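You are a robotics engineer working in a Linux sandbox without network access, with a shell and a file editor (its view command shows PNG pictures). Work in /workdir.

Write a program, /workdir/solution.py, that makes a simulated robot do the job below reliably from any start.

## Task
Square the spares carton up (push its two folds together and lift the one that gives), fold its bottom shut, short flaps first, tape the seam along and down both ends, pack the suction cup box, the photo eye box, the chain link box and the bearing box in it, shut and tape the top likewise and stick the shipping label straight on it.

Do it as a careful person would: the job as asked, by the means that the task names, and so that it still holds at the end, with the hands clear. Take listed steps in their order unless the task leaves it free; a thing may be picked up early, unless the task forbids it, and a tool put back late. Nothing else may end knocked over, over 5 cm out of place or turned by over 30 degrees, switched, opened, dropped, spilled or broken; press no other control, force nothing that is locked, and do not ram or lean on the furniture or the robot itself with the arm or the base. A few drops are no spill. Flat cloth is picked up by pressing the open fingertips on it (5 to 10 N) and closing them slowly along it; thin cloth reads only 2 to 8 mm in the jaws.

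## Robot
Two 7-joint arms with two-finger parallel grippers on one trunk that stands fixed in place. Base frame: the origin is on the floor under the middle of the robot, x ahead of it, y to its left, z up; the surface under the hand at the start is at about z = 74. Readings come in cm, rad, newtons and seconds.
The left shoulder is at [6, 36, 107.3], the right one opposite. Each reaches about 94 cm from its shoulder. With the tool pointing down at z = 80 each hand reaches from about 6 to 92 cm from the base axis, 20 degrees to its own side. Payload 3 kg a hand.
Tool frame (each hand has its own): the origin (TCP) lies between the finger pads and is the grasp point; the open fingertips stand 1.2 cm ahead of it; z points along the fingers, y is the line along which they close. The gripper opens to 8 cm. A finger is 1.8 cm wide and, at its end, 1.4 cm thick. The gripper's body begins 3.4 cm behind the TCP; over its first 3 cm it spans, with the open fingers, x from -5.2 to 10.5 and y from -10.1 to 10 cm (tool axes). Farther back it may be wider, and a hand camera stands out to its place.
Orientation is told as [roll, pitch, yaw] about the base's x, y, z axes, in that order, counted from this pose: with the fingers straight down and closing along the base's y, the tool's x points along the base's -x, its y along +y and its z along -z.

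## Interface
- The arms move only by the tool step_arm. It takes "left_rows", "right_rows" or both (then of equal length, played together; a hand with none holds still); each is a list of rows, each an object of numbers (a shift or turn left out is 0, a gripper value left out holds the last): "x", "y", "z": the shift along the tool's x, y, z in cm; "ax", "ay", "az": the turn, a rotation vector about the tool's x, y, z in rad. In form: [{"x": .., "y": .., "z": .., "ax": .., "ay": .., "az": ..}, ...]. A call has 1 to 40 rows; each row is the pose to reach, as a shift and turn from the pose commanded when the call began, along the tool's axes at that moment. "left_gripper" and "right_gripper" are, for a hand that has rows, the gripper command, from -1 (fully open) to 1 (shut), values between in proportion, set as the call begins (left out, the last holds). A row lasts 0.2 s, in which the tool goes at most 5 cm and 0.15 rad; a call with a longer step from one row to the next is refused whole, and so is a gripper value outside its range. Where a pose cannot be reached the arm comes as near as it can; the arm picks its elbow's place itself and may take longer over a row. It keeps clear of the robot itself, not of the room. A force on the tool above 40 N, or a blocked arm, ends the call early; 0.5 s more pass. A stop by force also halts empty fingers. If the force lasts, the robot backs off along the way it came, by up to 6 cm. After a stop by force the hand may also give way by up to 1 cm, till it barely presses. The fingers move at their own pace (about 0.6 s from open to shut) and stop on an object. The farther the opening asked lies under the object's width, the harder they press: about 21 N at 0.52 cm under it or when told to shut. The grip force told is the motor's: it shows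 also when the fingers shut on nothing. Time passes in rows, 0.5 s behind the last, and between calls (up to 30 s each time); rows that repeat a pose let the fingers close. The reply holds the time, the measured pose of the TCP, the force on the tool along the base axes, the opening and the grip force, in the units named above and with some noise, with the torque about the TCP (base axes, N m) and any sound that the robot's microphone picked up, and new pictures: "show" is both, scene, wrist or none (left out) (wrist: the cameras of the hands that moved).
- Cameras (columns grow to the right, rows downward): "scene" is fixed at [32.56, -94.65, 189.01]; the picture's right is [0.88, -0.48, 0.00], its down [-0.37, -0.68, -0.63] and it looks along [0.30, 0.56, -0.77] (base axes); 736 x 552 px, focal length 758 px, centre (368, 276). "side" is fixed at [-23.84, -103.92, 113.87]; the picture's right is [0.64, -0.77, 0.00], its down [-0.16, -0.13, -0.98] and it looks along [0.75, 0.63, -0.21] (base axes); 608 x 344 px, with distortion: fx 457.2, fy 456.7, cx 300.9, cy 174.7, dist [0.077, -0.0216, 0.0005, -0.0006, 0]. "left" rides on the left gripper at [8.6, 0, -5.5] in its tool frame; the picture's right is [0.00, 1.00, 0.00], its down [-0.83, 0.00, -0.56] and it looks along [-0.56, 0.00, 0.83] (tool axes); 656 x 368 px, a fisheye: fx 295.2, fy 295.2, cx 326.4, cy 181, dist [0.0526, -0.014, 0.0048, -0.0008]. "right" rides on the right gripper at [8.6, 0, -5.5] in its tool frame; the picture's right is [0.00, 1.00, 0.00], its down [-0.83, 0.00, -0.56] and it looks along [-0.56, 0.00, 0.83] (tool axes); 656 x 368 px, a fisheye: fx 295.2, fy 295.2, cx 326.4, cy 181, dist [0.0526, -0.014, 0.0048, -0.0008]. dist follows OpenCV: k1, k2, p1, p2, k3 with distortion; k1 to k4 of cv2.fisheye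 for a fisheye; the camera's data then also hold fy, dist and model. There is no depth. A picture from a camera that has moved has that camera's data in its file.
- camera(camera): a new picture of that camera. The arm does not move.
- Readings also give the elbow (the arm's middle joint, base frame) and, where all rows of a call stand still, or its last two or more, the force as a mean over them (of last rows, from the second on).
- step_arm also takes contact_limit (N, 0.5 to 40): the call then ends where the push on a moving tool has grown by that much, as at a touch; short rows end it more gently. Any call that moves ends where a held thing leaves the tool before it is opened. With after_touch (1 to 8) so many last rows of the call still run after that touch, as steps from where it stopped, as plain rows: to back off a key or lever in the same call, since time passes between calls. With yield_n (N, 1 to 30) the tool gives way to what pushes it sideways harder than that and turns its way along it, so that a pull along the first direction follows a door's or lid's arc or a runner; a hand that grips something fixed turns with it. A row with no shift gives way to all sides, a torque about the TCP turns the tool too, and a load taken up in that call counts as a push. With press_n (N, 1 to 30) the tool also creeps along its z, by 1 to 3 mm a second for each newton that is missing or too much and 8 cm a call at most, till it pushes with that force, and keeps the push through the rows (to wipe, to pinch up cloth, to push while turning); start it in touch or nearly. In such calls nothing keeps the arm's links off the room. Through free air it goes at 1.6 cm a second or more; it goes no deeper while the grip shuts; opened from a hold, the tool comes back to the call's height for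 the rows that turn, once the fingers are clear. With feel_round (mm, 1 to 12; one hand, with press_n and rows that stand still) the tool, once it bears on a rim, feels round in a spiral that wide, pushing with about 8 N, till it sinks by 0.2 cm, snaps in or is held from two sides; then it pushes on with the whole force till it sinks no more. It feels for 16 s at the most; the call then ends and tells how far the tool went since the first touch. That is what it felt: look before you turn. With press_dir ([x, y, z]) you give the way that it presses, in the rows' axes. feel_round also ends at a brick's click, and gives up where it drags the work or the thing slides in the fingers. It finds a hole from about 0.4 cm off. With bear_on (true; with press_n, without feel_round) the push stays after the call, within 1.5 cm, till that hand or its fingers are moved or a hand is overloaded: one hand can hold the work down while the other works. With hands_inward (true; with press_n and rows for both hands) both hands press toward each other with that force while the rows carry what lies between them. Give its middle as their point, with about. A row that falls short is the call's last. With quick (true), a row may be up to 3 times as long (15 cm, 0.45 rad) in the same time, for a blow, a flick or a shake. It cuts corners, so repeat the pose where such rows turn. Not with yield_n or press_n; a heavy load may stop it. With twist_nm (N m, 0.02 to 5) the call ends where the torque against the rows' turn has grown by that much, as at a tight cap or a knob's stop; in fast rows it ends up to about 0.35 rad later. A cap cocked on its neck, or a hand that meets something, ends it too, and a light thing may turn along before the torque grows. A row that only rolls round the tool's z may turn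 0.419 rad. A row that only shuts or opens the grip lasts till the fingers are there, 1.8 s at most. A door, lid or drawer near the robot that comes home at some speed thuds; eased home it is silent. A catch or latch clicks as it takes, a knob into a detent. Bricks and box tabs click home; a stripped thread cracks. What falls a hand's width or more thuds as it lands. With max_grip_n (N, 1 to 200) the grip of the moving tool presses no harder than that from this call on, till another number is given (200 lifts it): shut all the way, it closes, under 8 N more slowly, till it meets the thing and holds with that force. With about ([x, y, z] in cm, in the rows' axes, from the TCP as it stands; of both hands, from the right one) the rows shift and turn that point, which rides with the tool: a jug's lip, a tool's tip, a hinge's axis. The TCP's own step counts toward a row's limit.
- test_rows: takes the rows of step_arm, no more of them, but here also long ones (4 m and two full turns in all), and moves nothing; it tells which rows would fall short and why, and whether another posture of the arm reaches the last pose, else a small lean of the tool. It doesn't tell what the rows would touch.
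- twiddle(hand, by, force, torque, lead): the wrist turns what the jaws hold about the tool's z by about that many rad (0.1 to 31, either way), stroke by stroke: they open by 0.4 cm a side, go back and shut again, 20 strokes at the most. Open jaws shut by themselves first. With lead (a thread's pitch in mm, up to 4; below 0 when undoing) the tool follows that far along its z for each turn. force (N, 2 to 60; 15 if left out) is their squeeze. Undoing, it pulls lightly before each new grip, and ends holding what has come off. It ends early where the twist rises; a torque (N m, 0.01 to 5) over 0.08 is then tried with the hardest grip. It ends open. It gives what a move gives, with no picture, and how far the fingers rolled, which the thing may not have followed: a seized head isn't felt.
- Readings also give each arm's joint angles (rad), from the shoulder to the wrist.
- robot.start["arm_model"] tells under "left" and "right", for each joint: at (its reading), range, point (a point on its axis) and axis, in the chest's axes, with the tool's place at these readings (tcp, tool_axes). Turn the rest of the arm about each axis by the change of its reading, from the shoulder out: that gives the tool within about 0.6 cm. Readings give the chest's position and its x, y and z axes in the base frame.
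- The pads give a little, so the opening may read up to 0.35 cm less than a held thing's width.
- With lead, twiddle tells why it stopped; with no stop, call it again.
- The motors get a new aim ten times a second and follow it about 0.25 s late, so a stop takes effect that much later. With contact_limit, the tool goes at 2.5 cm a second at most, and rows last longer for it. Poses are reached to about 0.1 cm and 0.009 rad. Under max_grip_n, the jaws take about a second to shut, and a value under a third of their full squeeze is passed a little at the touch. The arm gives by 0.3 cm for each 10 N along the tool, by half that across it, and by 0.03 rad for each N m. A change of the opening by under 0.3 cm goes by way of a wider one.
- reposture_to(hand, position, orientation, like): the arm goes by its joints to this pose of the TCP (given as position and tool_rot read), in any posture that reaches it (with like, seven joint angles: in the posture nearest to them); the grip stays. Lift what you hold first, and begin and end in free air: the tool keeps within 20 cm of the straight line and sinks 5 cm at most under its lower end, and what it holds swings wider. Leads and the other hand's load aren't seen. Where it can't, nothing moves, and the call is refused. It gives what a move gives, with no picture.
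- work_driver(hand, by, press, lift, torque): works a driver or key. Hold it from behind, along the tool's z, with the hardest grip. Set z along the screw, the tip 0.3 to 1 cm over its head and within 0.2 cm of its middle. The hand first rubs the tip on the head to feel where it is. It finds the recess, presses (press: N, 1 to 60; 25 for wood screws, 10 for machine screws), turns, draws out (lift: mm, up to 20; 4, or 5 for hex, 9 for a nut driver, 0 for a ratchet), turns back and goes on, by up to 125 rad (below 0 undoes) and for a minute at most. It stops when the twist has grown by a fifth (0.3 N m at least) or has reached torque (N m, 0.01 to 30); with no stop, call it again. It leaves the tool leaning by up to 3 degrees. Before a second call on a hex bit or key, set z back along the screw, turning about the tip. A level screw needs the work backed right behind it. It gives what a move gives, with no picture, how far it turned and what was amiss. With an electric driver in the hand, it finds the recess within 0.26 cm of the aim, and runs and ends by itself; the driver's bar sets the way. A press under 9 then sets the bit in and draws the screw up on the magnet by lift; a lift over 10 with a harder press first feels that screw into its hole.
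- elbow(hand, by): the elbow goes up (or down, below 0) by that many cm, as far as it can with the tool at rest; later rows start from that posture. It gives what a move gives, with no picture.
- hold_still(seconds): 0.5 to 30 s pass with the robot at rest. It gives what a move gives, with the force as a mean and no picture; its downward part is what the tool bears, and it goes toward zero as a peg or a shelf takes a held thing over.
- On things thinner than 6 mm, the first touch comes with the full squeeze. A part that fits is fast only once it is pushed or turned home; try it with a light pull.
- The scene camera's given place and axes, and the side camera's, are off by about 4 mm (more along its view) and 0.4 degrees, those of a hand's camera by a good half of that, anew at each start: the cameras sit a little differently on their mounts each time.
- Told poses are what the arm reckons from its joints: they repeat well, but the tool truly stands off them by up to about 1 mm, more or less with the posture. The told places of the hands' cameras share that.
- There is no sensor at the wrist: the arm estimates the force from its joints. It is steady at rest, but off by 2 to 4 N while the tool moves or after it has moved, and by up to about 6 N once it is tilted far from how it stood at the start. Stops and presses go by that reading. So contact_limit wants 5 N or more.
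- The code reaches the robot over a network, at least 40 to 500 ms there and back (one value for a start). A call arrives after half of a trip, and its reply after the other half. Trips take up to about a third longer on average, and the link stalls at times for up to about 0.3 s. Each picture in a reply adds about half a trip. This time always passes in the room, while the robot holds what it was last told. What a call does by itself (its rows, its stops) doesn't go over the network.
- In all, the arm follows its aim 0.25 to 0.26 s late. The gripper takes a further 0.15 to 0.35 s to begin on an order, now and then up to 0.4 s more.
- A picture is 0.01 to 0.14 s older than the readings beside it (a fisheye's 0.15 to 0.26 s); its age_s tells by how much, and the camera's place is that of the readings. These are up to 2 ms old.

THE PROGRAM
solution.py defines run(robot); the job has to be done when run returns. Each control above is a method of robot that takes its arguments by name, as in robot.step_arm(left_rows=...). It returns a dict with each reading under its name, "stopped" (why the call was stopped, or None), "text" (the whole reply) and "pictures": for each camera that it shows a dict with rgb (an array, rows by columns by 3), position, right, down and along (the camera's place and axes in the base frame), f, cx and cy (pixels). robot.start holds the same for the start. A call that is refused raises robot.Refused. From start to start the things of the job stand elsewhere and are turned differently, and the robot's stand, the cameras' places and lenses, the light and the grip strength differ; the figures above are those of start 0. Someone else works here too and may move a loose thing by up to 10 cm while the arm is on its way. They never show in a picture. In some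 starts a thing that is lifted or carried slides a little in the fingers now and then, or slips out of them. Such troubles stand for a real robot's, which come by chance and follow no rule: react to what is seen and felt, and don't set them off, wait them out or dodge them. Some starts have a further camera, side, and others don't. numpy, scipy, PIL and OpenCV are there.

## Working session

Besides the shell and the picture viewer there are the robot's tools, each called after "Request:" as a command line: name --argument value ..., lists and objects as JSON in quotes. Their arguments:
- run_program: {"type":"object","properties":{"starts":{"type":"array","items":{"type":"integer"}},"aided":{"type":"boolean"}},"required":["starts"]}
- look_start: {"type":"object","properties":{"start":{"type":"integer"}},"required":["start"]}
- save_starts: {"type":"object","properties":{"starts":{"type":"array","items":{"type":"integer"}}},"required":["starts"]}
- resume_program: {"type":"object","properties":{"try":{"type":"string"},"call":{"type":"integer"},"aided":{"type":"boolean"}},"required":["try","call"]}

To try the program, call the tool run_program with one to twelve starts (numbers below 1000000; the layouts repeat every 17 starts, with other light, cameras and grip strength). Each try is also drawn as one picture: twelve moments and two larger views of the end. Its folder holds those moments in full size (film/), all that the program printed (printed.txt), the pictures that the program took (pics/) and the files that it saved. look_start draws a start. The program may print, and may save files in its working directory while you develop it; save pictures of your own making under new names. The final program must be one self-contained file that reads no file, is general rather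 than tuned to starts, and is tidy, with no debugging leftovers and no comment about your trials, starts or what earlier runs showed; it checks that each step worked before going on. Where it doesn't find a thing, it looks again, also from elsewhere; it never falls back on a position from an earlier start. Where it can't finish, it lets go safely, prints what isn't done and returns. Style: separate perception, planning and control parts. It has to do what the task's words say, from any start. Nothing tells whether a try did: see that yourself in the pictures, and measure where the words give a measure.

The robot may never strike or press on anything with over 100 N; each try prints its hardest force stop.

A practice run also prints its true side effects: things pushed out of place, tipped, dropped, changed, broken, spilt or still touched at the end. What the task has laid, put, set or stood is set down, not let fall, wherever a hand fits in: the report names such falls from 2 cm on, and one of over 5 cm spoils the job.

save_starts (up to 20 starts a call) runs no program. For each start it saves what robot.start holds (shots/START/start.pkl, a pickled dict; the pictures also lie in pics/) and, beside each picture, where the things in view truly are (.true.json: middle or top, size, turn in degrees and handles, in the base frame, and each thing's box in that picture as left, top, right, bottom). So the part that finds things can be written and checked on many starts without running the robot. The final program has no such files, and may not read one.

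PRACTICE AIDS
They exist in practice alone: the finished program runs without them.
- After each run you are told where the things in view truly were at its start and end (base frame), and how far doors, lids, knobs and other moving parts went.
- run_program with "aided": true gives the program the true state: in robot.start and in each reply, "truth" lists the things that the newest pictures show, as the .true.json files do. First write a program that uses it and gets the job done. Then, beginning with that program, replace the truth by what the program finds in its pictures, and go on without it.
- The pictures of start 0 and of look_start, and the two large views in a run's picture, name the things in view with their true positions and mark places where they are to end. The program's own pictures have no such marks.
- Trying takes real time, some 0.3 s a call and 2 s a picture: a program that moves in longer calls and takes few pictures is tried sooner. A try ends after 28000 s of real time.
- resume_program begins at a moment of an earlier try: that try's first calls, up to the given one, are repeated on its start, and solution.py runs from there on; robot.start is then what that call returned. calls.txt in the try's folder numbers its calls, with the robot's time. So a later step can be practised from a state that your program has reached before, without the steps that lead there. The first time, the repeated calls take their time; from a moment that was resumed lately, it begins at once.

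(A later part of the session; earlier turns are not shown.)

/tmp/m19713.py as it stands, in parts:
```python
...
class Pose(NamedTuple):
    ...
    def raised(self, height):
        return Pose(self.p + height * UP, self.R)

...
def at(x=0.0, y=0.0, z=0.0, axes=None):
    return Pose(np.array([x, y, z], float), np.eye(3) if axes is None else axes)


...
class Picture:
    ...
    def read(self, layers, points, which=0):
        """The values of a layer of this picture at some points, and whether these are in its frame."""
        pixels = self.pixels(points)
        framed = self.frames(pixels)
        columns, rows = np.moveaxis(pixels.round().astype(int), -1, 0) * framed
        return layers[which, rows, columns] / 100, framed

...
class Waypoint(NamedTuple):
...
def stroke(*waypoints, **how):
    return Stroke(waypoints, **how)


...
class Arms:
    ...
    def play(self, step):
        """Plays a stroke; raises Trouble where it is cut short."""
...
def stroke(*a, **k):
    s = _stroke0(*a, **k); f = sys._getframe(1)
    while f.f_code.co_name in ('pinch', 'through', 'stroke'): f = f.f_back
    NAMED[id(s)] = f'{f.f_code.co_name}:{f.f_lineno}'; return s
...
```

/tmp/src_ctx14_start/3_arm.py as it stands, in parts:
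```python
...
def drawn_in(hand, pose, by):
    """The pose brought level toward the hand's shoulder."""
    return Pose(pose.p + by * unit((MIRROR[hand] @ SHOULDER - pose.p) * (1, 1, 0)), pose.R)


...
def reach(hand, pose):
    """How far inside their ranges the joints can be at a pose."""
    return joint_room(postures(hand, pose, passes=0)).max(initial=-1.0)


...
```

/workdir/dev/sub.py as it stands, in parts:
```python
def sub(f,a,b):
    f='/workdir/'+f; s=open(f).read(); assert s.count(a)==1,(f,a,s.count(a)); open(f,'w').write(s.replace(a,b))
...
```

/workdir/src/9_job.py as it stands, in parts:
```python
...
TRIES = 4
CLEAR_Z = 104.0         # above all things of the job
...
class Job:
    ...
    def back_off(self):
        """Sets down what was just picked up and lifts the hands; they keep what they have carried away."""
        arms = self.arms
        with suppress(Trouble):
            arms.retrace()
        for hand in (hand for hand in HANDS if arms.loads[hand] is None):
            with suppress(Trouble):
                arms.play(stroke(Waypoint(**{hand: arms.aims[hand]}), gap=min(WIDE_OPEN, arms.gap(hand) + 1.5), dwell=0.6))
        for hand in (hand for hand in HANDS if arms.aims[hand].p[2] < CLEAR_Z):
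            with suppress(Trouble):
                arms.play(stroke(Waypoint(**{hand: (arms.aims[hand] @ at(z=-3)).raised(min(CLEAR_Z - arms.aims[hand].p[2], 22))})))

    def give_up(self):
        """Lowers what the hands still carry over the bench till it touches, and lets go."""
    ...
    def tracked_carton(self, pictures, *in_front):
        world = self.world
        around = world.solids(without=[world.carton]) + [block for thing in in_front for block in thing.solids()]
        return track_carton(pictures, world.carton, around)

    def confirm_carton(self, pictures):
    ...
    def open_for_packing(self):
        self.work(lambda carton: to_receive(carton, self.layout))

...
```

```bash
cd /workdir && cat src/7_places.py
```

```text
# ============================================= planning: where the work is done

def keyframes(routine):
    """Every few waypoints of a routine."""
    return [waypoint for step in routine for waypoint in step.waypoints[:-1:4] + step.waypoints[-1:]]


def path_of(hand, routine):
    return [waypoint.poses()[hand] for waypoint in keyframes(routine) if hand in waypoint.poses()]


def room_taken(waypoint):
    hands = [placed(hand_balls(WIDE_OPEN), pose) for pose in waypoint.poses().values()]
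    return np.vstack(hands + ([balls_of(waypoint.load.blocks())] if waypoint.load is not None else []))


def choose_spot(world, wish, work, ahead=(-6, 2), aside=(-8, 8), turns=(0,), on_bench=7):
    """The spot nearest to the wish where the work has reach, room and the bench under it; else the best one."""
    fixtures = world.blocks(without=[world.carton, *world.boxes.values()])

    def margins(spot):
        yield (spot.pose.p[0] - world.bench.front - on_bench) / 2
        waypoints = keyframes(work(spot))
        for waypoint in waypoints[::-1]:
            yield 4 * (waypoint.reach() - 0.35)
            yield clearance(room_taken(waypoint), fixtures) - 1.5

    changes = itertools.product(np.arange(ahead[0], ahead[1] + 1, 1), np.arange(aside[0], aside[1] + 1, 2), turns)
    best, best_margin = None, -np.inf
    for change in sorted(changes, key=lambda change: norm(np.multiply(change, (1, 1, 0.3)))):
        spot, worst = wish.moved(*change), 0.0
        for margin in margins(spot):
            worst = min(worst, margin)
            if worst <= best_margin:
                break
        else:
            best, best_margin = spot, worst
        if best_margin > -0.1:
            break
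    return best


FLARED = (0.0, 0.0, -76.0, 0.0)
FOLDED = (48.0, 85.0, 48.0, 85.0)


class Layout:
    """Where the carton stands for each part of the job, and the room that the job needs just over the bench."""

    def __init__(self, world):
        self.world, self.room = world, np.empty((0, 4))
        self.opening = self.reserve(Carton.lying(64, -27.5, 0), opening, ahead=(-5, 2), on_bench=4)
        self.drag_turn = max((1.0, 0.5), key=self.room_to_drag)
        self.add(dragging(world.carton, self.opening, self.drag_turn))
        opened = Carton.lying(*self.opening.pose.p[:2], 0, skew=26)
        self.standing = self.reserve(Carton.on_flaps(67.5, -18, 30, skew=26), lambda spot: standing_up(opened, spot))
        self.folding = self.reserve(Carton.on_flaps(65, -14, 58), lambda spot: (
            carrying_by_flaps(self.standing, spot, overbend=137) + folding_short_flaps(spot) + folding_long_flaps(spot)))
        self.taping = self.reserve(Carton.on_flaps(66, -16, 30), lambda spot: (
            carrying_by_ends(self.folding, spot) + holding_shut(replace(spot, flaps=FOLDED))))
        self.turned = self.reserve(Carton.on_bottom(66, -15, 5), lambda spot: turning_over(replace(self.taping, flaps=SHUT), spot))
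        self.packing = self.reserve(Carton.on_bottom(65, -7, 57, flaps=FLARED), self.work_at_packing, turns=(-10, 0, 10))
        self.aside = choose_spot(world, Carton.on_bottom(65, -25, 20), lambda spot: carrying_by_flaps(self.packing, spot))
        self.sealing = Carton.on_bottom(*self.taping.pose.p[:2], self.taping.pose.yaw)
        self.add(carrying_by_ends(replace(self.packing, flaps=FOLDED), self.sealing))
        hand = label_hand(world.feeder)
        self.labelling = choose_spot(world, Carton.on_bottom(64, -35, 10, flaps=SHUT), lambda spot: (
            carrying_by_ends(self.sealing, spot) + laying_label(hand, label_place(spot, hand)) + dabbing_label(label_place(spot))))

    def work_at_packing(self, spot):
        upright = replace(spot, flaps=OPEN)
        reaching_in = [stroke(*(Waypoint(left=spot.pose @ at(slot.hand_at, 0, z, hanging(180, slot.lean))) for z in (0, 18)))
                       for slot in SLOTS.values()]
        return carrying_by_flaps(self.turned, upright) + flaring(upright) + reaching_in + folding_long_flaps(spot)

    def room_to_drag(self, turn_by):
        fixtures = self.world.blocks(without=[self.world.carton, *self.world.boxes.values()])
        way = dragging(self.world.carton, self.opening, turn_by)[3].waypoints
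        return min(clearance(balls_of(waypoint.load.blocks()), fixtures) for waypoint in way)

    def reserve(self, wish, work, **freedom):
        spot = choose_spot(self.world, wish, work, **freedom)
        self.add(work(spot))
        return spot

    def add(self, routine):
        balls = np.vstack([room_taken(waypoint) for waypoint in keyframes(routine)])
        self.room = np.vstack([self.room, balls[balls[:, 2] - balls[:, 3] < BENCH_Z + 6]])


class Slot(NamedTuple):
    """The boxes go into the carton as two stacks between the short flaps, where the floor is even."""
    side: int           # 1 at the back wall, -1 at the front wall
    length: float       # room across the seam
    hand_at: float      # place of the TCP across the seam
    lean: float


SLOTS = {SUCTION_CUPS: Slot(1, 9.2, -0.1, 10), PHOTO_EYE: Slot(1, 9.2, 0.3, 6),
         CHAIN_LINKS: Slot(-1, 5.3, -4.3, 17), BEARINGS: Slot(-1, 5.3, -4.3, 14)}
WIDEST_GRASP = 7.2
FAR_LIMIT = 90.0        # what stands behind the things of the job is not known


def sides_of(box):
    """Turns of the hand about a box, with the box's length and width as the hand then has it."""
    length, width = box.size[:2]
    turns = ((0, length, width), (180, length, width), (90, width, length), (270, width, length))
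    return [turn for turn in turns if turn[2] <= WIDEST_GRASP]


def packing_grasps(box, slot):
    for turn, length, width in sides_of(box):
        if length <= slot.length:
            middle = slot.side * (HALF_WIDTH - length / 2)
            offset = np.clip(middle - slot.hand_at, 1.1 - length / 2, length / 2 - 1.1)
            yield LEFT, at(0, 0, box.size[2] / 2 - 0.1, rz(turn)) @ at(offset, 0, 0, hanging(0, slot.lean)), width


def shifting_grasps(box):
    for depth, lean, hand, (turn, length, width) in itertools.product((0.8, 0.1), (0, 20, -20, 45), HANDS, sides_of(box)):
        for offset in (0, 1.4 - length / 2, length / 2 - 1.4):
            yield hand, at(0, 0, box.size[2] / 2 - depth, rz(turn)) @ at(offset, 0, 0, hanging(0, lean)), width


def palm_is_free(poses, thing, obstacles):
    """Whether the hand's body clears the bench, a thing, the other things and whatever stands behind them."""
    x, _, z, radius = (palm := np.vstack([placed(PALM, pose) for pose in poses])).T
    return ((x + radius - (z - BENCH_Z) / 4).max() < max(FAR_LIMIT, thing.pose.p[0] + 2) and (z - radius).min() > BENCH_Z + 0.8
            and clearance(palm, obstacles + thing.solids()) >= 0.9)


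def usable_grasps(box, options, obstacles):
    """Those that are in reach and free, with how much room they leave, in the order of the options."""
    for hand, tool, width in options:
        pose = box.pose @ tool
        poses = [pose, pose.raised(3), pose @ at(z=-7), pose.raised(8), pose @ at(z=-12)]
        if palm_is_free(poses, box, obstacles):
            room, gap = max((min(clearance(placed(hand_balls(gap), pose), obstacles), (gap - width) / 2), gap)
                            for gap in np.minimum(width + np.array([1.0, 1.6, 2.6]), WIDE_OPEN))
            if room >= 0.4 and min(reach(hand, pose), reach(hand, pose.raised(11)), reach(hand, poses[-1])) >= 0.3:
                yield room, Grasp(hand, tool, width, gap)


def packing_grasp(world, carton, spare, box):
    """The roomiest grasp with which the left hand can take a box to the carton, or None."""
    gone = [world.boxes.get(other) for other in SPARES[:SPARES.index(spare) + 1]]
    obstacles = world.blocks(without=[world.carton, *gone]) + carton.blocks()
    options = [option for option in packing_grasps(box, SLOTS[spare])
               if -172 < wrapped((box.pose @ option[1]).heading - carton.pose.yaw - 180) < 20]
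    return max(usable_grasps(box, options, obstacles), key=lambda found: round(found[0], 1), default=(0, None))[1]


def well_placed(world, layout, spare, box, to_spare=0.0):
    """Whether a box is out of the way and can be packed from where it lies."""
    return (clearance(layout.room, box.blocks()) >= 1.0 + to_spare
            and packing_grasp(world, layout.packing, spare, replace(box, pose=box.pose.moved(to_spare, -to_spare))) is not None
            and packing_grasp(world, layout.packing, spare, box) is not None)


def is_free(world, spare, place, room):
    balls = balls_of(place.blocks())
    return world.bench.to_edge(balls).min() > 1 and clearance(balls, world.blocks(without=[world.boxes[spare]])) >= room


def free_places(world, spare, y_range):
    """Places for a box, first those that are out of the way but not at the bench's edges."""
    def drawback(spot):
        x, y, turn = spot
        return abs(turn) / 90 - 0.3 * x - y + 5 * max(0, 6.5 - world.bench.to_edge(np.array(spot)))

    box = world.boxes[spare]
    turns = [turn for turn in wrapped(np.arange(0, 360, 90) - box.pose.yaw) if abs(turn) < 120]
    grid = itertools.product(np.arange(world.bench.front + 4, 84, 1.5), np.arange(*y_range, 1.5), turns)
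    for x, y, turn in sorted(grid, key=drawback):
        place = box.over_bench(at(x, y, 0, rz(box.pose.yaw + turn)))
        if is_free(world, spare, place, 2.0):
            yield place


def shifting_plan(world, layout, spare):
    """A grasp, a route and a better place for a box, or None. What only the right hand reaches is first brought near."""
    box = world.boxes[spare]
    obstacles = world.blocks(without=[box])
    grasps = [grasp for _, grasp in sorted(usable_grasps(box, shifting_grasps(box), obstacles),
                                           key=lambda found: -min(found[0], 0.8))]
    settled = [other for other in world.boxes if other != spare and well_placed(world, layout, other, world.boxes[other])]

    def good(place):
        after = replace(world, boxes={**world.boxes, spare: place})
        return well_placed(after, layout, spare, place, 1.0) and all(well_placed(after, layout, other, after.boxes[other])
                                                                     for other in settled)

    def near(place):
        return any(usable_grasps(place, packing_grasps(place, SLOTS[spare]), obstacles))

    def can_carry(grasp, route):
        return best_posture(grasp.hand, path_of(grasp.hand, taking_box(box, grasp) + carrying_box(grasp, route)))[1] > 0.05

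    by_left = [grasp for grasp in grasps if grasp.hand == LEFT]
    places = filter(good, free_places(world, spare, (4, 32))) if by_left else filter(near, free_places(world, spare, (-10, 10)))
    for place in places if grasps else ():
        beeline = [box.over_bench(end.pose, 8) for end in (box, place)]
        for grasp in (by_left or grasps)[:12]:
            if any(usable_grasps(place, [grasp[:3]], obstacles)) and can_carry(grasp, beeline):
                if can_carry(grasp, route := carrying_route(world, spare, grasp, place)):
                    return grasp, route, place
    return None


def arm_follows(hand, path, obstacles):
    if min(reach(hand, pose) for pose in path) < 0.15:
        return False
    posture, least_ease = best_posture(hand, path)
    return least_ease > 0.12 and all(clearance(forward(hand, nearest_posture(hand, pose, posture))[1], obstacles) > 0.5 for pose in path)


def with_fingertips(work, thing, obstacles):
    """The routine work(hand, axes) for a hand that gets at a thing with as little lean as it can, or None."""
    leans = ((0, 0), (20, 0), (0, 15), (20, 15), (35, 0), (48, 0), (35, 25), (55, 15), (62, 30))
    for (outward, sideways), side, hand, azimuth in itertools.product(leans, (1, -1), HANDS, range(90, 450, 30)):
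        x, y, _ = thing.pose.p - MIRROR[hand] @ SHOULDER
        routine = work(hand, rz(np.degrees(np.arctan2(y, x))) @ ry(-outward) @ rx(side * sideways) @ hanging(azimuth))
        path = path_of(hand, routine)
        if palm_is_free(path, thing, obstacles) and arm_follows(hand, path, obstacles):
            return routine
    return None


def to_slide(box, goals, obstacles, push=7.0):
    """With the shut fingers on its middle or, at the arm's full stretch, with one open finger near its edge."""
    manners = ((0.0, -0.6), (WIDE_OPEN, min(box.size[:2]) / 2 - 1.3))
    routines = (with_fingertips(partial(sliding_box, box, goal, push, *manner), box, obstacles)
                for manner, goal in itertools.product(manners, goals))
    return next(filter(None, routines), None)


def sliding_plan(world, spare):
    """A routine that draws a box to where it can be grasped; None if there is none, or no need."""
    box = world.boxes[spare]
    obstacles = world.blocks(without=[box])
    room = min(0.8, clearance(balls_of(box.blocks()), obstacles) - 0.2)

    def graspable(place):
        return any(found[0] > 0.75 for found in usable_grasps(place, shifting_grasps(box), obstacles))

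    def goals():
        for distance, heading in itertools.product((5, 8, 11, 14), (180, 150, 210, 120, 240, 90, 270, 45, 0, 315)):
            way = [box.moved(*distance * share * rz(heading)[:2, 0]) for share in shares(distance / 2)]
            if all(is_free(world, spare, place, room) for place in way) and graspable(way[-2]):
                yield way[-1]

    return None if graspable(box) else to_slide(box, itertools.islice(goals(), 5), obstacles)


LIFTS = (2.7, 5.5, 9.5, 2 * LID + FLAP + 2)     # of a box over the bench, over other boxes, the feeder and the open carton


def carrying_route(world, spare, grasp, place, last_lifts=LIFTS):
    """Places through which a box gets over its goal: low, and far from the bench's edges and from other things."""
    box = world.boxes[spare]
    obstacles = world.blocks(without=[box])

    def risk(option):
        via, low, high = option
        corners = np.array([[*pose.p[:2], lift] for pose, lift in
                            zip((box.pose, box.pose, via, via, place.pose, place.pose), (0, low, low, high, high, 0))])
        points = np.linspace(corners[:-1], corners[1:], 8)
        to_things = np.min([block.distances(points * (1, 1, 0) + (BENCH_Z + 1) * UP) for block in obstacles], 0)
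        harm = points[..., 2] * (1 + np.interp(world.bench.to_edge(points), (3, 13), (9, 0)) + np.interp(to_things, (2, 6), (2, 0)))
        return harm.mean(0) @ norm(np.diff(corners, axis=0))

    def route(via, low, high):
        return [box.over_bench(start.toward(end, share), lift) for start, end, lift in ((box.pose, via, low), (via, place.pose, high))
                for share in (0, *shares(max(start.distance(end) / 3, start.angle(end) / 12)))]

    grid = itertools.product(np.arange(world.bench.front + 8, 84, 3.0), np.arange(-24, world.bench.left - 5, 3.0))
    vias = [box.pose] + [at(x, y, BENCH_Z, box.pose.R) for x, y in grid]
    options = [(via, low, high) for via, low, high in itertools.product(vias, LIFTS, last_lifts) if low <= high]
    for places in itertools.starmap(route, sorted(options, key=risk)):
        way = list(map(grasp.on, places))
        if all(clearance(room_taken(waypoint), obstacles) > 1.3 and waypoint.reach() > 0.2 for waypoint in way):
            return places
    return route(drawn_in(grasp.hand, box.pose, np.clip(box.pose.p[0] - 66, 0, 15)), *LIFTS[2:])


def descent_into(carton, packed, box, grasp, slot):
    """Places of a box on its way down into the carton: off the wall, at the wall, and as low as the hand goes."""
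    axes = hanging(180, slot.lean) @ grasp.tool.R.T
    half = np.abs(axes) @ box.size / 2
    bounds = [(other.pose.p, np.abs(other.pose.R) @ other.size / 2) for other in packed]
    walls = replace(carton, pose=at()).blocks()
    obstacles = walls[:2] + walls[6:8] + [block for other in packed for block in other.blocks()]
    for side in (slot.side, -slot.side):
        across = side * (HALF_WIDTH - 0.1 - half[0])
        under = [middle[2] + size[2] for middle, size in bounds
                 if (np.abs(middle[:2] - (across, 0)) < size[:2] + half[:2] - 0.2).all()]
        rest = max([FLOOR] + under) + half[2]
        clear = [z for z in rest + np.arange(0.15, 4.0, 0.1)
                 if clearance(placed(PALM, at(across, 0, z, axes) @ grasp.tool), obstacles) > 0.15]
        if clear and rest + half[2] < SHORT_CREASE:
            over = max([clear[0]] + [middle[2] + size[2] + half[2] + 0.5 for middle, size in bounds])
            return [replace(box, pose=carton.pose @ at(x, 0, z, axes))
                    for x, z in ((across - 0.8 * side, over), (across, over), (across, clear[0]))]
    raise Trouble("no room is left in the carton")


# ====================================================== planning: ways of the arms

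REST = {LEFT: at(48, 42, 114, hanging(150)), RIGHT: at(54, -56, 110, hanging(200))}
TAPING_POSTURE = np.array([-1.1, 1.5, 1.5, 1.35, -0.5, 0.9, -3.4])      # elbow out: one sweep does the whole seam
BACKDROP = Block(at(FAR_LIMIT + 1, 0, BENCH_Z, ry(14)) @ at(20, 0, 20), (20, 100, 20))


def viewpoint(target, azimuth, distance, slant):
    """The tool whose camera sees the target above its fingers, from that side and slant."""
    axes = hanging(azimuth, 24 - slant)
    eye = target + distance * (rz(azimuth) @ ry(slant) @ UP)
    return Pose(eye - axes @ CAMERA.p, axes)


def reachable_view(hand, target, azimuth, distance, slant, obstacles):
    for turn, farther in itertools.product((0, 25, -25, 50, -50, 90, -90), (0, 10, 20)):
        for pose in (viewpoint(target, azimuth + turn, distance + farther, slant + more) for more in (0, 15)):
            if reach(hand, pose) > 0.35 and clearance(placed(hand_balls(WIDE_OPEN), pose), obstacles + [BACKDROP]) > 3:
                return pose
    return None


def distance_between(balls, others):
    return (norm(balls[:, None, :3] - others[:, :3]) - balls[:, 3:] - others[:, 3]).min()


def in_the_way(balls, routine):
    wrists = [[*pose.to_base((0, 0, -12)), 14] for waypoint in keyframes(routine) for pose in waypoint.poses().values()]
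    return distance_between(balls, np.array(wrists)) < 6


def arm_balls(hand, joints, carried):
    tool, links = forward(hand, joints)
    return np.vstack([links, placed(carried, tool)])


def start_postures(paths):
    """Postures for the hands at the starts of their paths, the easiest first."""
    shunned = []
    for _ in range(3):
        found = {hand: best_posture(hand, path, shunned)[0] for hand, path in paths.items()}
        if any(posture is None for posture in found.values()):
            return
        shunned += found.values()
        if len(found) < 2 or distance_between(*(arm_balls(hand, found[hand], hand_balls(WIDE_OPEN)) for hand in HANDS)) > 1:
            yield found


def postures_along(hand, start, route, goal, carried, obstacles):
    """Postures in small steps from a start to a goal, through those poses of a route that lie ahead and are free."""
    tool = forward(hand, start)[0]
    nearest = np.argmin([tool.distance(pose) + tool.angle(pose) / 5 for pose in route])
    stages = [postures(hand, pose)[::2] for pose in route[nearest + 1:-1] if clearance(placed(carried, pose), obstacles) > 0.5]
    ways, costs = start[None, None], np.zeros(1)
    for stage in filter(len, stages + [goal[None]]):
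        options = costs[:, None] + cdist(ways[:, -1], stage, "sqeuclidean") - np.minimum(joint_room(stage), 0.4)
        ways, costs = np.hstack([ways[options.argmin(0)], stage[:, None]]), options.min(0)
    return ways[0, 1:-1]


def joint_way(hand, start, goal, carried, obstacles, other_arm):
    """The shortest list of postures by which an arm gets to the goal without touching anything, or None."""
    def room(joints):
        balls = arm_balls(hand, joints, carried)
        return np.array([clearance(balls, [block]) for block in obstacles + [BACKDROP]] + [distance_between(balls, other_arm) - 2])

    def on_straight_way(share, up):
        tool, joints = forward(hand, start)[0].toward(forward(hand, goal)[0], share), mix(start, goal, share)
        found = nearest_posture(hand, drawn_in(hand, tool.raised(up), up / 3), joints)
        return joints if found is None else found

    @cache
    def free(first, second):
        steps = shares(np.abs(stops[second] - stops[first]).max() / 0.05)
        return all((room(mix(stops[first], stops[second], share)) >= needed).all() for share in np.r_[steps[3::7], steps])

    needed = np.minimum(2.5, np.minimum(room(start), room(goal)) - 0.3)
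    vias = [on_straight_way(share, up) for share in np.linspace(0, 1, 5) for up in (0, 9, 20)] + [best_posture(hand, [REST[hand]])[0]]
    vias += list(np.clip(np.random.default_rng(0).normal(on_straight_way(0.5, 15), 0.4, (60, 7)), JOINT_MIN + 0.3, JOINT_MAX - 0.3))
    stops = np.array([goal, start] + [via for via in vias if (room(via) >= needed).all()])
    tools = [forward(hand, joints)[0].p for joints in stops]
    lengths = cdist(stops, stops) + cdist(tools, tools) / 15 + 0.1
    while (toward_goal := dijkstra(lengths.T, indices=0, return_predecessors=True)[1])[1] >= 0:
        way = [1]
        while way[-1]:
            way.append(toward_goal[way[-1]])
        blocked = next((leg for leg in zip(way, way[1:]) if not free(*sorted(leg))), None)
        if blocked is None:
            return stops[way]
        lengths[blocked] = np.inf
    return None


# ================================================ planning: what to do next

def is_at(thing, spot, within=3.0):
    return norm((thing.pose.p - spot.pose.p)[:2]) < within and thing.pose.angle(spot.pose) < 2.5 * within


def to_draw_near(carton, layout):
    """The next routine for the carton as it is, and the carton as it should then be; None when that is done."""
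    if is_at(carton, layout.opening, 3.0 if carton.skew < 18 else 5.0):
        return None
    return dragging(carton, layout.opening, layout.drag_turn), layout.opening


def to_square(carton, layout):
    if carton.lies:
        if move := to_draw_near(carton, layout):
            return move
        if carton.skew < 18:
            return opening(carton), Carton.lying(*carton.pose.p[:2] + (0, 1.2), carton.pose.yaw, 26)
    if carton.lies or by_short_flaps(carton, 11).reach() < 0.15:
        spot = replace(layout.standing, skew=carton.skew)
        return standing_up(carton, spot), spot
    if abs(carton.skew - 90) > 6:
        return carrying_by_flaps(carton, layout.folding, 137 if carton.skew < 90 else 70), layout.folding
    return None


def to_shut(carton, folding, taping):
    back, left, front, right = carton.flaps
    if min(back, front) < 25:
        if max(carton.flaps) < 25 and not is_at(carton, folding):
            return carrying_by_flaps(carton, folding), folding
        if min(left, right) < 56:
            return folding_short_flaps(carton), replace(carton, flaps=(back, 68.0, front, 68.0))
        return folding_long_flaps(carton), replace(carton, flaps=FOLDED)
    return to_stand(carton, taping, 2.0)


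def to_stand(carton, spot, within=4.0, carrying=carrying_by_ends):
    return None if is_at(carton, spot, within) else (carrying(carton, spot), replace(spot, flaps=carton.flaps))


def to_receive(carton, layout):
    if carton.flaps == SHUT:
        return to_stand(carton, layout.taping) or (turning_over(carton, layout.turned), layout.turned)
    if move := to_stand(carton, layout.packing, 2.0, partial(carrying_by_flaps, splay=20)):
        return move
    if carton.flaps[FRONT_FLAP] > -68:
        return flaring(carton), carton.with_flap(FRONT_FLAP, FLARED[FRONT_FLAP])
    return None


def ease_at_gun(world, routine):
    """Below zero where the hand would touch something or the arm cannot follow."""
    path = path_of(RIGHT, routine)
    free = clearance(np.vstack([placed(hand_balls(5.2), pose) for pose in path]), world.obstacles(without=[world.gun]) + [BACKDROP]) > 0
    return best_posture(RIGHT, path)[1] + 0.1 if free else -np.inf


def can_be_taken(world):
    return world.gun.hub_up and ease_at_gun(world, taking_gun(world.gun)) > 0


def to_topple(gun, world):
    """Rather toward the side where the gun finds more room, and else so that its hub comes up."""
    def room(way):
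        balls = balls_of(gun.toppled(way).blocks())
        return min(clearance(balls, obstacles + [BACKDROP]), balls[:, 0].mean() - world.bench.front - 5, -1)

    obstacles = world.blocks(without=[gun])
    first, second = sorted((-gun.pose.R[:, 2], gun.pose.R[:, 2]), key=lambda way: -room(way))
    return with_fingertips(partial(toppling_gun, gun, first), gun, obstacles) or with_fingertips(partial(toppling_gun, gun, second), gun, obstacles)


def to_relay(gun, place, world):
    """Over whatever stands between the gun and the place."""
    way = ball_row(gun.pose.to_base(Gun.ROLLER), place.pose.to_base(Gun.ROLLER), 3.0, 12)
    lift = next((lift for lift in (2.5, 12.0) if clearance(way[1:] + (0, 0, lift, 0), world.blocks(without=[gun])) > 0), 26.0)
    options = [relaying_gun(gun, place, lift, facing, follow, laps)
               for laps, facing, follow in itertools.product((0, 1, -1), (1, -1), (0.9, 0.4, 0, -0.4))]
    best = max(options, key=lambda routine: round(ease_at_gun(world, routine), 1))
    return best if ease_at_gun(world, best) > -0.1 else None


def to_draw_gun_near(gun, place, world):
    butt, roll = gun.pose.to_base(Gun.BUTT), Box(at(*gun.pose.to_base(Gun.ROLL)), (9.0, 9.0, 2 * Gun.HEIGHT), TAPE)
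    too_far = norm((butt - SHOULDER)[:2]) - 68
    x, y, _ = np.clip(too_far, 5, 16) * unit(place.pose.p - butt)
    nearer = roll.moved(max(x, world.bench.front + 6 - roll.pose.p[0]), y)
    return to_slide(roll, [nearer], world.blocks(without=[gun]), 15.0) if too_far > 0 else None


def to_lay_ready(world):
    """The routine that brings a gun that rests awkwardly nearer to being taken, or None."""
    gun, place = world.gun, Gun(at(world.bench.front + 12, -57, BENCH_Z + Gun.HEIGHT, rz(-5)))
    return to_topple(gun, world) if gun.stands else to_relay(gun, place, world) or to_draw_gun_near(gun, place, world)


def to_make_way(carton, layout, gun):
    spot = max(layout.packing, layout.labelling, key=lambda spot: spot.pose.distance(gun.pose))
    return to_stand(carton, replace(carton, pose=spot.pose.raised(carton.pose.p[2] - spot.pose.p[2])))


def label_hand(label):
    return max(HANDS, key=lambda hand: min(0.4, *(reach(hand, pose) for pose in path_of(hand, taking_label(hand, label)))))
```

```bash
cd /workdir && cat dev/sub.py; cat dev/fuzz.sh; cat dev/fuzzout.sh; cat src/mk.sh; grep -n "def drawn_in" -A12 src/*.py
```

```text
def sub(f,a,b):
    f='/workdir/'+f; s=open(f).read(); assert s.count(a)==1,(f,a,s.count(a)); open(f,'w').write(s.replace(a,b))
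def between(f,a,b,new):
    f='/workdir/'+f; s=open(f).read(); i=s.index(a); j=s.index(b,i) if b else len(s); open(f,'w').write(s[:i]+new+s[j:])
cd /workdir; export OMP_NUM_THREADS=1 XFILE=dev/x_fuzz.py
nice python3 dev/dry.py $(seq $1 2 $2) > /tmp/fa.txt 2>&1 & nice python3 dev/dry.py $(seq $(($1+1)) 2 $2) > /tmp/fb.txt 2>&1; wait
cat /tmp/fa.txt /tmp/fb.txt | cut -c1-200 | uniq | tr '\n' '~' | sed -e 's/~DONE clock \([0-9]*\)[^~]*cpu \([0-9]*\)[^~]*/ ok \1 c\2/g' -e 's/== start//g' -e 's/\(ok [0-9]* c[0-9]*\)~/\1;/g' | tr '~' '\n'
#!/bin/bash
# mk.sh [out] [dev files appended]
cd /workdir; out=${1:-solution.py}; shift
cat src/[0-9]*.py "$@" > $out
src/3_arm.py:31:def drawn_in(hand, pose, by):
src/3_arm.py-32-    """The pose brought level toward the hand's shoulder."""
src/3_arm.py-33-    return Pose(pose.p + by * unit((MIRROR[hand] @ SHOULDER - pose.p) * (1, 1, 0)), pose.R)
src/3_arm.py-34-
src/3_arm.py-35-
src/3_arm.py-36-def hand_balls(gap):
src/3_arm.py-37-    side = (gap + FINGER) / 2
src/3_arm.py-38-    return np.vstack([PALM, *(ball_row((x, y, 0.55), (x, y, -2.8), 0.72, 4) for x in (-0.3, 0.3) for y in (-side, side))])
src/3_arm.py-39-
src/3_arm.py-40-
src/3_arm.py-41-def forward(hand, joints):
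src/3_arm.py-42-    """Pose of the TCP and a cloud of balls for the links."""
src/3_arm.py-43-    angles = np.degrees(joints)
```

```bash
cd /workdir && cp -r src /tmp/src_ctx15_start && python3 - <<'E'
exec(open('dev/sub.py').read())
sub('src/9_job.py',"""        for hand in (hand for hand in HANDS if arms.aims[hand].p[2] < CLEAR_Z):
            with suppress(Trouble):
                arms.play(stroke(Waypoint(**{hand: (arms.aims[hand] @ at(z=-3)).raised(min(CLEAR_Z - arms.aims[hand].p[2], 22))})))
""","""        for hand in (hand for hand in HANDS if arms.aims[hand].p[2] < CLEAR_Z):
            lifted = (arms.aims[hand] @ at(z=-3)).raised(min(CLEAR_Z - arms.aims[hand].p[2], 22))
            with suppress(Trouble):
                arms.play(stroke(Waypoint(**{hand: within_reach(hand, lifted)})))
""")
sub('src/9_job.py',"""        world = self.world
        for _ in range(2 * TRIES):
            self.open_for_packing()
""","""        world = self.world
        for _ in range(4 * TRIES):
            self.open_for_packing()
""")
sub('src/3_arm.py',"""def hand_balls(gap):
""","""def within_reach(hand, pose):
    nearer = (drawn_in(hand, pose, by) for by in range(0, 15, 2))
    return next((option for option in nearer if reach(hand, option) > 0.1), pose)


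def hand_balls(gap):
""")
E
cat src/0_head.py; sed -n 1,45p src/3_arm.py; awk 'length>120{c++} END{print c}' src/[0-9]*.py; awk '{if(length>m)m=length} END{print m}' src/[0-9]*.py; which black autopep8 yapf ruff pyflakes flake8 pycodestyle
```

```text
"""Erects, packs, tapes and labels the spares carton.

Parts: geometry, models of the things, model of the arms, perception, planning,
control, and the job itself. Lengths are in cm, forces in N, joint angles in rad
and all other angles in degrees.
"""
import itertools
from contextlib import contextmanager, suppress
from copy import copy
from dataclasses import dataclass, field, replace
from functools import cache, cached_property, lru_cache, partial
from typing import NamedTuple

import cv2
import numpy as np
from scipy.ndimage import map_coordinates
from scipy.optimize import least_squares
from scipy.sparse.csgraph import dijkstra
from scipy.spatial import cKDTree
from scipy.spatial.distance import cdist
from scipy.spatial.transform import Rotation

LEFT, RIGHT = HANDS = ("left", "right")
OTHER = {LEFT: RIGHT, RIGHT: LEFT}


class Trouble(Exception):
    """A step did not come out as it should."""


# =========================================================== model of the arms

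SHOULDER = np.array([6.0, -36.0, 107.3])    # of the right arm; the left is its mirror image
MIRROR = {LEFT: np.diag([1.0, -1.0, 1.0]), RIGHT: np.eye(3)}
UPPER_ARM, ELBOW_CRANK, FOREARM, WRIST_CRANK, HAND_LENGTH = 31.6, 8.25, 38.4, 8.8, 20.7
JOINT_MIN = np.array([-2.862, -1.728, -2.862, 0.467, -2.862, -0.576, -3.648])
JOINT_MAX = np.array([2.862, 1.728, 2.862, 3.037, 2.862, 3.124, 2.077])

WIDE_OPEN = 8.0
FINGER = 1.4                # thickness
TIP = 1.2                   # fingertips, ahead of the TCP
TIP_SIDE = 0.9              # half a finger's width
CAMERA = at(8.6, 0, -5.5, np.array([[0, -0.828, -0.561], [1, 0, 0], [0, -0.561, 0.828]]))
PALM = np.vstack([
    *(ball_row((x, -9.6, z), (x, 9.6, z), 0.8, 11) for x in (-1.3, 1.3) for z in (-4.1, -7.1, -10.1)),
    ball_row((-3.6, 0, -5.9), (-3.6, 0, -6.5), 2.0, 2),
    ball_row((3, 0, -10), (8, 0, -8), 1.0, 3),
    *(ball_row((x, -0.75, z), (x, 0.75, z), 0.6, 2) for x in (8.2, 10.7) for z in (-5.3, -7.8)),
    ball_row((0, -5.5, -13), (0, 5.5, -13), 3.6, 5),
    ball_row((0, 0, -16), (0, 0, -24), 5.3, 3),
])


def hanging(azimuth, lean=0.0):
    """Axes of a tool that points down, its camera toward azimuth and its fingers leaning that way."""
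    return rz(azimuth) @ ry(-lean) @ rx(180)


def drawn_in(hand, pose, by):
    """The pose brought level toward the hand's shoulder."""
    return Pose(pose.p + by * unit((MIRROR[hand] @ SHOULDER - pose.p) * (1, 1, 0)), pose.R)


def within_reach(hand, pose):
    nearer = (drawn_in(hand, pose, by) for by in range(0, 15, 2))
    return next((option for option in nearer if reach(hand, option) > 0.1), pose)


def hand_balls(gap):
    side = (gap + FINGER) / 2
    return np.vstack([PALM, *(ball_row((x, y, 0.55), (x, y, -2.8), 0.72, 4) for x in (-0.3, 0.3) for y in (-side, side))])


82
150which: no black in (/usr/local/sbin:/usr/local/bin:/usr/sbin:/usr/bin:/sbin:/bin)
which: no autopep8 in (/usr/local/sbin:/usr/local/bin:/usr/sbin:/usr/bin:/sbin:/bin)
which: no yapf in (/usr/local/sbin:/usr/local/bin:/usr/sbin:/usr/bin:/sbin:/bin)
which: no ruff in (/usr/local/sbin:/usr/local/bin:/usr/sbin:/usr/bin:/sbin:/bin)
which: no pyflakes in (/usr/local/sbin:/usr/local/bin:/usr/sbin:/usr/bin:/sbin:/bin)
which: no flake8 in (/usr/local/sbin:/usr/local/bin:/usr/sbin:/usr/bin:/sbin:/bin)
which: no pycodestyle in (/usr/local/sbin:/usr/local/bin:/usr/sbin:/usr/bin:/sbin:/bin)
```

```bash
cd /workdir && for f in src/[0-6]*.py; do awk -v f=$f 'length>120{print substr(f,5,2)":"FNR":"$0}' $f; done
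```

```text
1_:135:    corners = {tuple(corner * (np.array(half) > 0.1)) for corner in np.array(list(itertools.product((-1, 1), repeat=3))) * half}
1_:136:    pairs = [pair for pair in np.array(list(itertools.combinations(sorted(corners), 2))) if (pair[0] != pair[1]).sum() == 1]
2_:118:        lines = (((-END, LID - 3.6), (-END, LID - 1), 4), ((-10.4, LID), (10.4, LID), 20), ((END, LID - 1), (END, LID - 3.6), 4))
2_:123:        tape = [pieces_of(line) for aside in (-HALF_TAPE, HALF_TAPE) if self.flaps == SHUT for line in self.tape_lines(aside)]
2_:208:        tape = np.vstack([circle(self.ROLL, self.ROLL_RADIUS), circle(self.ROLLER, self.ROLLER_RADIUS), pieces_of(self.STRAND)])
2_:210:        return self.pose.to_base(np.vstack([tape + side, tape - side, circle(self.ROLL + side, self.HUB_RADIUS), self.HANDLE.edges()]))
3_:43:    return np.vstack([PALM, *(ball_row((x, y, 0.55), (x, y, -2.8), 0.72, 4) for x in (-0.3, 0.3) for y in (-side, side))])
3_:64:    """For a column of angles of the last joint, the four postures that reach a pose; not a number where there is none."""
4_:36:        return (norm(flat) < 1.09) & ~on_hand & ((pixels > 3) & (pixels < np.subtract(self.rgb.shape[1::-1], 4))).all(-1)
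4_:59:        hue, saturation, value = cv2.split(cv2.cvtColor(cv2.GaussianBlur(self.rgb.astype(np.float32), (0, 0), 0.8), cv2.COLOR_RGB2HSV))
4_:61:        for level, (low, high), blur in zip((wrapped(hue - 100) + 100, saturation, value / np.median(value[:260, 100:-100])), paint, (6, 0.08, 0.15)):
5a:26:        edges = map_coordinates(self.picture.edges, np.broadcast_arrays(self.directions[:, None], rows, columns), float, order=1) / 100
5a:28:        return self.pixels + self.normals * (weights ** 2 @ offsets / (weights ** 2).sum(1))[:, None], np.sqrt(weights.max(1))
5a:66:        spots = cKDTree(np.c_[seen.pixels, 4 * cos(seen.directions * 360 / DIRECTIONS), 4 * sin(seen.directions * 360 / DIRECTIONS)])
5a:71:    return Agreement(votes @ weights + (tints - 0.3).sum(), votes @ weights / weights.sum(), tints.sum() / (tints.size + 4))
5a:83:        scores = np.nansum(paint_in(pictures, turned.paintwork(), [*turned.solids(), *around], moves) - 0.3, 1) - 0.01 * norm(shifts)
5a:95:        pulls = [(pictures.index(seen.picture), seen, *seen.pull(reach)) for seen in outline_in(pictures, thing, around)]
5b:14:    patches = np.subtract(*(cv2.GaussianBlur(votes / weights, (0, 0), size * radius, borderType=cv2.BORDER_CONSTANT) for size in (1.4, 3)))
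5b:21:    return sorted(pictures, key=lambda picture: -picture.shows(points, around).sum() / picture.pose.distance(thing.pose))[:count]
5b:66:    return best_fit(pictures, [tilted(pictures, gun, around) for gun in guesses], 0, 0, around, least=(to_beat, 0.5)) or resting
5b:87:        return max(options, key=lambda option: agreement(pictures, option, around, 0.4).total + 2 * (option is options[0]))
5b:105:        return reshaped(views, searched(views, searched(views, guess, span, turn, 1.2, around), 1.2, 6, 0.4, around), around)
5b:108:        found = max((fitted(guess, span, turn) for guess in guesses), key=lambda found: agreement(pictures, found, around))
5b:163:    return Bench(edge((0, -70), (0, 20), (1, 0, 0), np.arange(48, 64, 0.25)), edge((60, 0), (105, 0), (0, 1, 0), np.arange(15, 60, 0.25)))
5b:181:        carton, gun, feeder, *boxes = (thing.moved(*part) for thing, part in zip(world.things(), change[12:].reshape(-1, 3)))
5b:188:    return changed(best_change(scene, (0.15, 0.15, 0.25, 0.15, 0.15, 0.15) * 2 + SLIGHTLY * len(world.things()), reaches=(3, 2, 1.5, 1.2, 1.2)))
6_:71:        return replace(spot, pose=Pose(mix(carton.pose.p, spot.pose.p, step / steps), turned.R) @ at(y=sway * (step % 2)))
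6_:74:    sway = max(0, 0.9 * carton.pose.angle(spot.pose) - carton.pose.distance(spot.pose)) / steps     # it turns only while it slides
6_:109:            stroke(*(Waypoint(right=under_fold(mix(82, 36, share), 0.3 + share, 2.15 - share)) for share in shares(12))),
6_:168:    return Waypoint(*(touching(carton.wall(END_OF[hand]), point, hanging(0, -tilt), fingertip) for hand in HANDS), carton)
6_:178:            return by_ends(replace(tube, pose=tube.pose @ at(z=-1, axes=ry(-25))), slack, tilt / 2, height)._replace(load=tube)
6_:240:        return Waypoint(*(pushing(carton, END_OF[hand], angle, mix(5.5, 3.3, share), axes, inner_tip, aside=-3.2).raised(up)
6_:256:        return pushing(carton, which, angle, FLAP - sink - 0.9 * onto_face, axes, aside=4, onto_face=onto_face) @ at(z=-up)
6_:299:            stroke(on_seam(carton, 5, 25, edge - 0.5, across), on_seam(carton, 5, 25, 4.3), on_seam(carton, 5, 25, 0), speed=3),
6_:358:        return [Pose(butt + follow * length * (1 - cos(angle)) * ahead + (length * sin(angle) + Gun.HEIGHT * (cos(angle) - 1)) * UP,
6_:367:    aloft = [Pose(mix(up[-1].p, down[0].p, share) + lift * UP, hanging(azimuth + turn * share, 30 * mix(facing, last_facing, share)))
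6_:401:    over = [roller_at(carton.slid(carton.pose, across), held, *station).right for across, station in zip((0, 6, 8, 6, 2), AFTER_TAPING)]
```

```bash
cd /workdir && sed -n 125,158p src/1_geometry.py; sed -n 112,126p src/2_things.py; sed -n 203,212p src/2_things.py; sed -n 62,66p src/3_arm.py; sed -n 28,66p src/4_camera.py; cat src/5a_fitting.py
```

```text
        return np.c_[points, np.zeros(len(points))]


def pieces_of(line):
    """A line through some points as its pieces, each a start and an end."""
    return np.stack([line[:-1], line[1:]], 1)


@cache
def cuboid_edges(half):
    corners = {tuple(corner * (np.array(half) > 0.1)) for corner in np.array(list(itertools.product((-1, 1), repeat=3))) * half}
    pairs = [pair for pair in np.array(list(itertools.combinations(sorted(corners), 2))) if (pair[0] != pair[1]).sum() == 1]
    return np.vstack([pieces_of(np.linspace(start, end, 1 + round(norm(end - start) / 1.1))) for start, end in pairs])


def circle(middle, radius):
    angles = np.linspace(0, 360, max(13, round(7 * radius)))
    return pieces_of(middle + radius * np.c_[cos(angles), sin(angles), 0 * angles])


def ball_row(start, end, radius, count):
    return np.c_[np.linspace(start, end, count), np.full(count, radius)]


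def balls_of(blocks):
    return np.vstack([block.balls() for block in blocks])


def placed(balls, pose):
    return np.c_[pose.to_base(balls[:, :3]), balls[:, 3]]


def clearance(balls, blocks):
    return min(((block.distances(balls[:, :3]) - balls[:, 3]).min() for block in blocks), default=np.inf)
                flap = wall @ at(0, 0, end * crease, ry(-end * fold)) @ at(0, 0, end * FLAP / 2)
                blocks.append(Block(flap, (BOARD, half - 0.1, FLAP / 2)))
        return blocks

    def tape_lines(self, aside):
        """Points beside the middle of the tape: on the right end, along the seam and on the left end."""
        lines = (((-END, LID - 3.6), (-END, LID - 1), 4), ((-10.4, LID), (10.4, LID), 20), ((END, LID - 1), (END, LID - 3.6), 4))
        return [self.pose.to_base(np.linspace((aside, *start), (aside, *end), count)) for start, end, count in lines]

    def outline(self):
        """Flaps stay shut only under tape."""
        tape = [pieces_of(line) for aside in (-HALF_TAPE, HALF_TAPE) if self.flaps == SHUT for line in self.tape_lines(aside)]
        return np.vstack([super().outline(), *tape])


    def solids(self):
        return self.parts(Block(at(*self.ROLLER), (0.85, 0.85, HALF_TAPE)),
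                          *(Block(at(*self.ROLL, rz(turn)), (4.85, 2.0, HALF_TAPE)) for turn in range(0, 180, 45)))

    def outline(self):
        tape = np.vstack([circle(self.ROLL, self.ROLL_RADIUS), circle(self.ROLLER, self.ROLLER_RADIUS), pieces_of(self.STRAND)])
        side = HALF_TAPE * UP
        return self.pose.to_base(np.vstack([tape + side, tape - side, circle(self.ROLL + side, self.HUB_RADIUS), self.HANDLE.edges()]))

    def paintwork(self):

def solutions(hand, pose, q7):
    """For a column of angles of the last joint, the four postures that reach a pose; not a number where there is none."""
    mirror = MIRROR[hand]
    x, y, z = (mirror @ pose.R @ mirror).T
        off_axis = np.arctan2(norm(local[..., :2]), local[..., 2]).clip(max=1.45)[..., None]
        return self.centre + self.focal * unit(local[..., :2]) * off_axis * np.polyval(self.bend, off_axis ** 2)

    def frames(self, pixels):
        """Whether pixels lie inside the lens's circle and beside the hand's own fingers."""
        flat = (pixels - self.centre) / self.focal
        past_finger, down = np.abs(flat[..., 0]) - 0.044 * self.gap, flat[..., 1]
        on_hand = (down > 0.5) | (down > 0.23) & (past_finger > -0.03) & (past_finger < 0.9 * down)
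        return (norm(flat) < 1.09) & ~on_hand & ((pixels > 3) & (pixels < np.subtract(self.rgb.shape[1::-1], 4))).all(-1)

    def shows(self, points, blocks):
        """Whether points are in the picture and not behind one of the blocks or the other arm."""
        seen, eye = self.frames(self.pixels(points)), self.pose.p
        for block in blocks:
            seen[seen] = ~block.crossed(eye, points[seen])
        rays, balls = points[seen] - eye, self.other_arm[:, :3] - eye
        along = np.clip(unit(rays) @ balls.T, 0, None)
        near = norm(balls) ** 2 - along ** 2 < self.other_arm[:, 3].clip(1.2, 5.0) ** 2
        seen[seen] = ~(near & (along < norm(rays)[:, None])).any(1)
        return seen

    def read(self, layers, points, which=0):
        """The values of a layer of this picture at some points, and whether these are in its frame."""
        pixels = self.pixels(points)
        framed = self.frames(pixels)
        columns, rows = np.moveaxis(pixels.round().astype(int), -1, 0) * framed
        return layers[which, rows, columns] / 100, framed

    @lru_cache(maxsize=16)
    def tint(self, paint):
        """From 0 to 100, how well each pixel fits a paint."""
        hue, saturation, value = cv2.split(cv2.cvtColor(cv2.GaussianBlur(self.rgb.astype(np.float32), (0, 0), 0.8), cv2.COLOR_RGB2HSV))
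        tint = 100
        for level, (low, high), blur in zip((wrapped(hue - 100) + 100, saturation, value / np.median(value[:260, 100:-100])), paint, (6, 0.08, 0.15)):
            tint = tint * np.clip(0.5 + np.minimum(level - low, high - level) / blur, 0, 1)
        return tint[None].astype(np.uint8)

    @cached_property
    def edges(self):


# ================================== perception: fitting a thing's model to edges

class Sighting(NamedTuple):
    """Those pieces of an outline that a picture should show."""
    picture: Picture
    which: np.ndarray
    points: np.ndarray
    pixels: np.ndarray
    normals: np.ndarray
    directions: np.ndarray

    def nearness(self, slack, shifts=np.zeros(3)):
        """How well each piece, shifted so, is met by an edge within that many cm."""
        picture = self.picture
        size = slack * picture.focal[0] / np.median(norm(self.points - picture.pose.p))
        layers = picture.nearness(2 ** max(0, round(np.log2(size))))
        near, framed = picture.read(layers, self.points + shifts[..., None, :], self.directions)
        return (near - 0.1) * framed

    def pull(self, reach):
        """The pixels on the edges near the pieces, and their weights."""
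        offsets = np.linspace(-2.5, 2.5, 41) * reach
        columns, rows = (self.pixels[:, None] + offsets[:, None] * self.normals[:, None]).transpose(2, 0, 1)
        edges = map_coordinates(self.picture.edges, np.broadcast_arrays(self.directions[:, None], rows, columns), float, order=1) / 100
        weights = edges * np.exp(-(offsets / reach) ** 2 / 2) + 1e-6
        return self.pixels + self.normals * (weights ** 2 @ offsets / (weights ** 2).sum(1))[:, None], np.sqrt(weights.max(1))


def sightings(pictures, pieces, solids):
    points, found = pieces.mean(1), []
    for picture in pictures:
        starts, ends = picture.pixels(pieces).transpose(1, 0, 2)
        pixels, normals = picture.pixels(points), unit(ends - starts)[:, ::-1] * (1, -1)
        directions = np.round(np.arctan2(normals[:, 1], normals[:, 0]) / np.pi * DIRECTIONS).astype(int) % DIRECTIONS
        which = np.flatnonzero(picture.shows(points, solids) & (norm(ends - starts) > 1.5))
        if len(which):
            found.append(Sighting(picture, which, points[which], pixels[which], normals[which], directions[which]))
    return found


def outline_in(pictures, thing, around):
    return sightings(pictures, thing.outline(), [*thing.solids(), *around])


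def paint_in(pictures, paintwork, solids, shifts=np.zeros((1, 3))):
    """For each shift, how well those points of some paintwork that should show have their paint."""
    found = [np.zeros((len(shifts), 0))]
    for picture, (paint, points) in itertools.product(pictures, paintwork.items()):
        tint, framed = picture.read(picture.tint(paint), points[picture.shows(points, solids)] + shifts[:, None])
        found.append(np.where(framed, tint, np.nan))
    return np.hstack(found)


class Agreement(NamedTuple):
    total: float
    edges: float    # means, from 0 to 1
    paint: float


def agreement(pictures, thing, around=(), slack=0.25):
    """How well the pictures show a thing; pieces of its outline that fall together share one vote."""
    votes, weights = [np.zeros(8)], [np.ones(8)]
    for seen in outline_in(pictures, thing, around):
        spots = cKDTree(np.c_[seen.pixels, 4 * cos(seen.directions * 360 / DIRECTIONS), 4 * sin(seen.directions * 360 / DIRECTIONS)])
        votes.append(seen.nearness(slack))
        weights.append(1 / spots.query_ball_point(spots.data, 4.5, return_length=True))
    votes, weights = np.concatenate(votes), np.concatenate(weights)
    tints = paint_in(pictures, thing.paintwork(), [*thing.solids(), *around])
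    return Agreement(votes @ weights + (tints - 0.3).sum(), votes @ weights / weights.sum(), tints.sum() / (tints.size + 4))


def searched(pictures, thing, span, turn, step, around=(), pivot=None):
    """The thing shifted and turned, in steps, to where it agrees best with the pictures."""
    pivot = pivot or at(*thing.pose.p)
    line = np.arange(-round(span / step), round(span / step) + 1) * step
    shifts = np.array([(x, y, 0) for x in line for y in line if np.hypot(x, y) <= span + step / 2])
    radius = norm(pivot.to_local(thing.outline().mean(1))[:, :2]).mean()
    best, best_score = thing, -np.inf
    for angle in np.linspace(-turn, turn, 1 + 2 * int(np.ceil(np.radians(turn) * radius / step))):
        turned, moves = thing.slid(pivot, turn=angle), shifts @ pivot.R.T
        scores = np.nansum(paint_in(pictures, turned.paintwork(), [*turned.solids(), *around], moves) - 0.3, 1) - 0.01 * norm(shifts)
        scores += sum(seen.nearness(0.6 * step, moves).sum(1) for seen in outline_in(pictures, turned, around))
        if scores.max() > best_score:
            best, best_score = thing.slid(pivot, *shifts[scores.argmax(), :2], angle), scores.max()
    return best


def best_change(scene, spreads, around=(), reaches=(4, 3, 2, 1.5, 1.2, 1.2)):
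    """The change, of about these sizes, with which scene(change) gives pictures and a thing that agree."""
    change = np.zeros(len(spreads))
    for reach in reaches:
        pictures, thing = scene(change)
        pulls = [(pictures.index(seen.picture), seen, *seen.pull(reach)) for seen in outline_in(pictures, thing, around)]

        def misses(change):
            pictures, thing = scene(change)
            points = thing.outline().mean(1)
            return np.concatenate([change / spreads] + [
                weights * ((pictures[number].pixels(points[seen.which]) - goals) * seen.normals).sum(1)
                for number, seen, goals, weights in pulls])

        change = least_squares(misses, change, x_scale=spreads, loss="soft_l1", max_nfev=3).x
    return change


def refined(pictures, vary, spreads, around=()):
    return vary(*best_change(lambda change: (pictures, vary(*change)), spreads, around))
```

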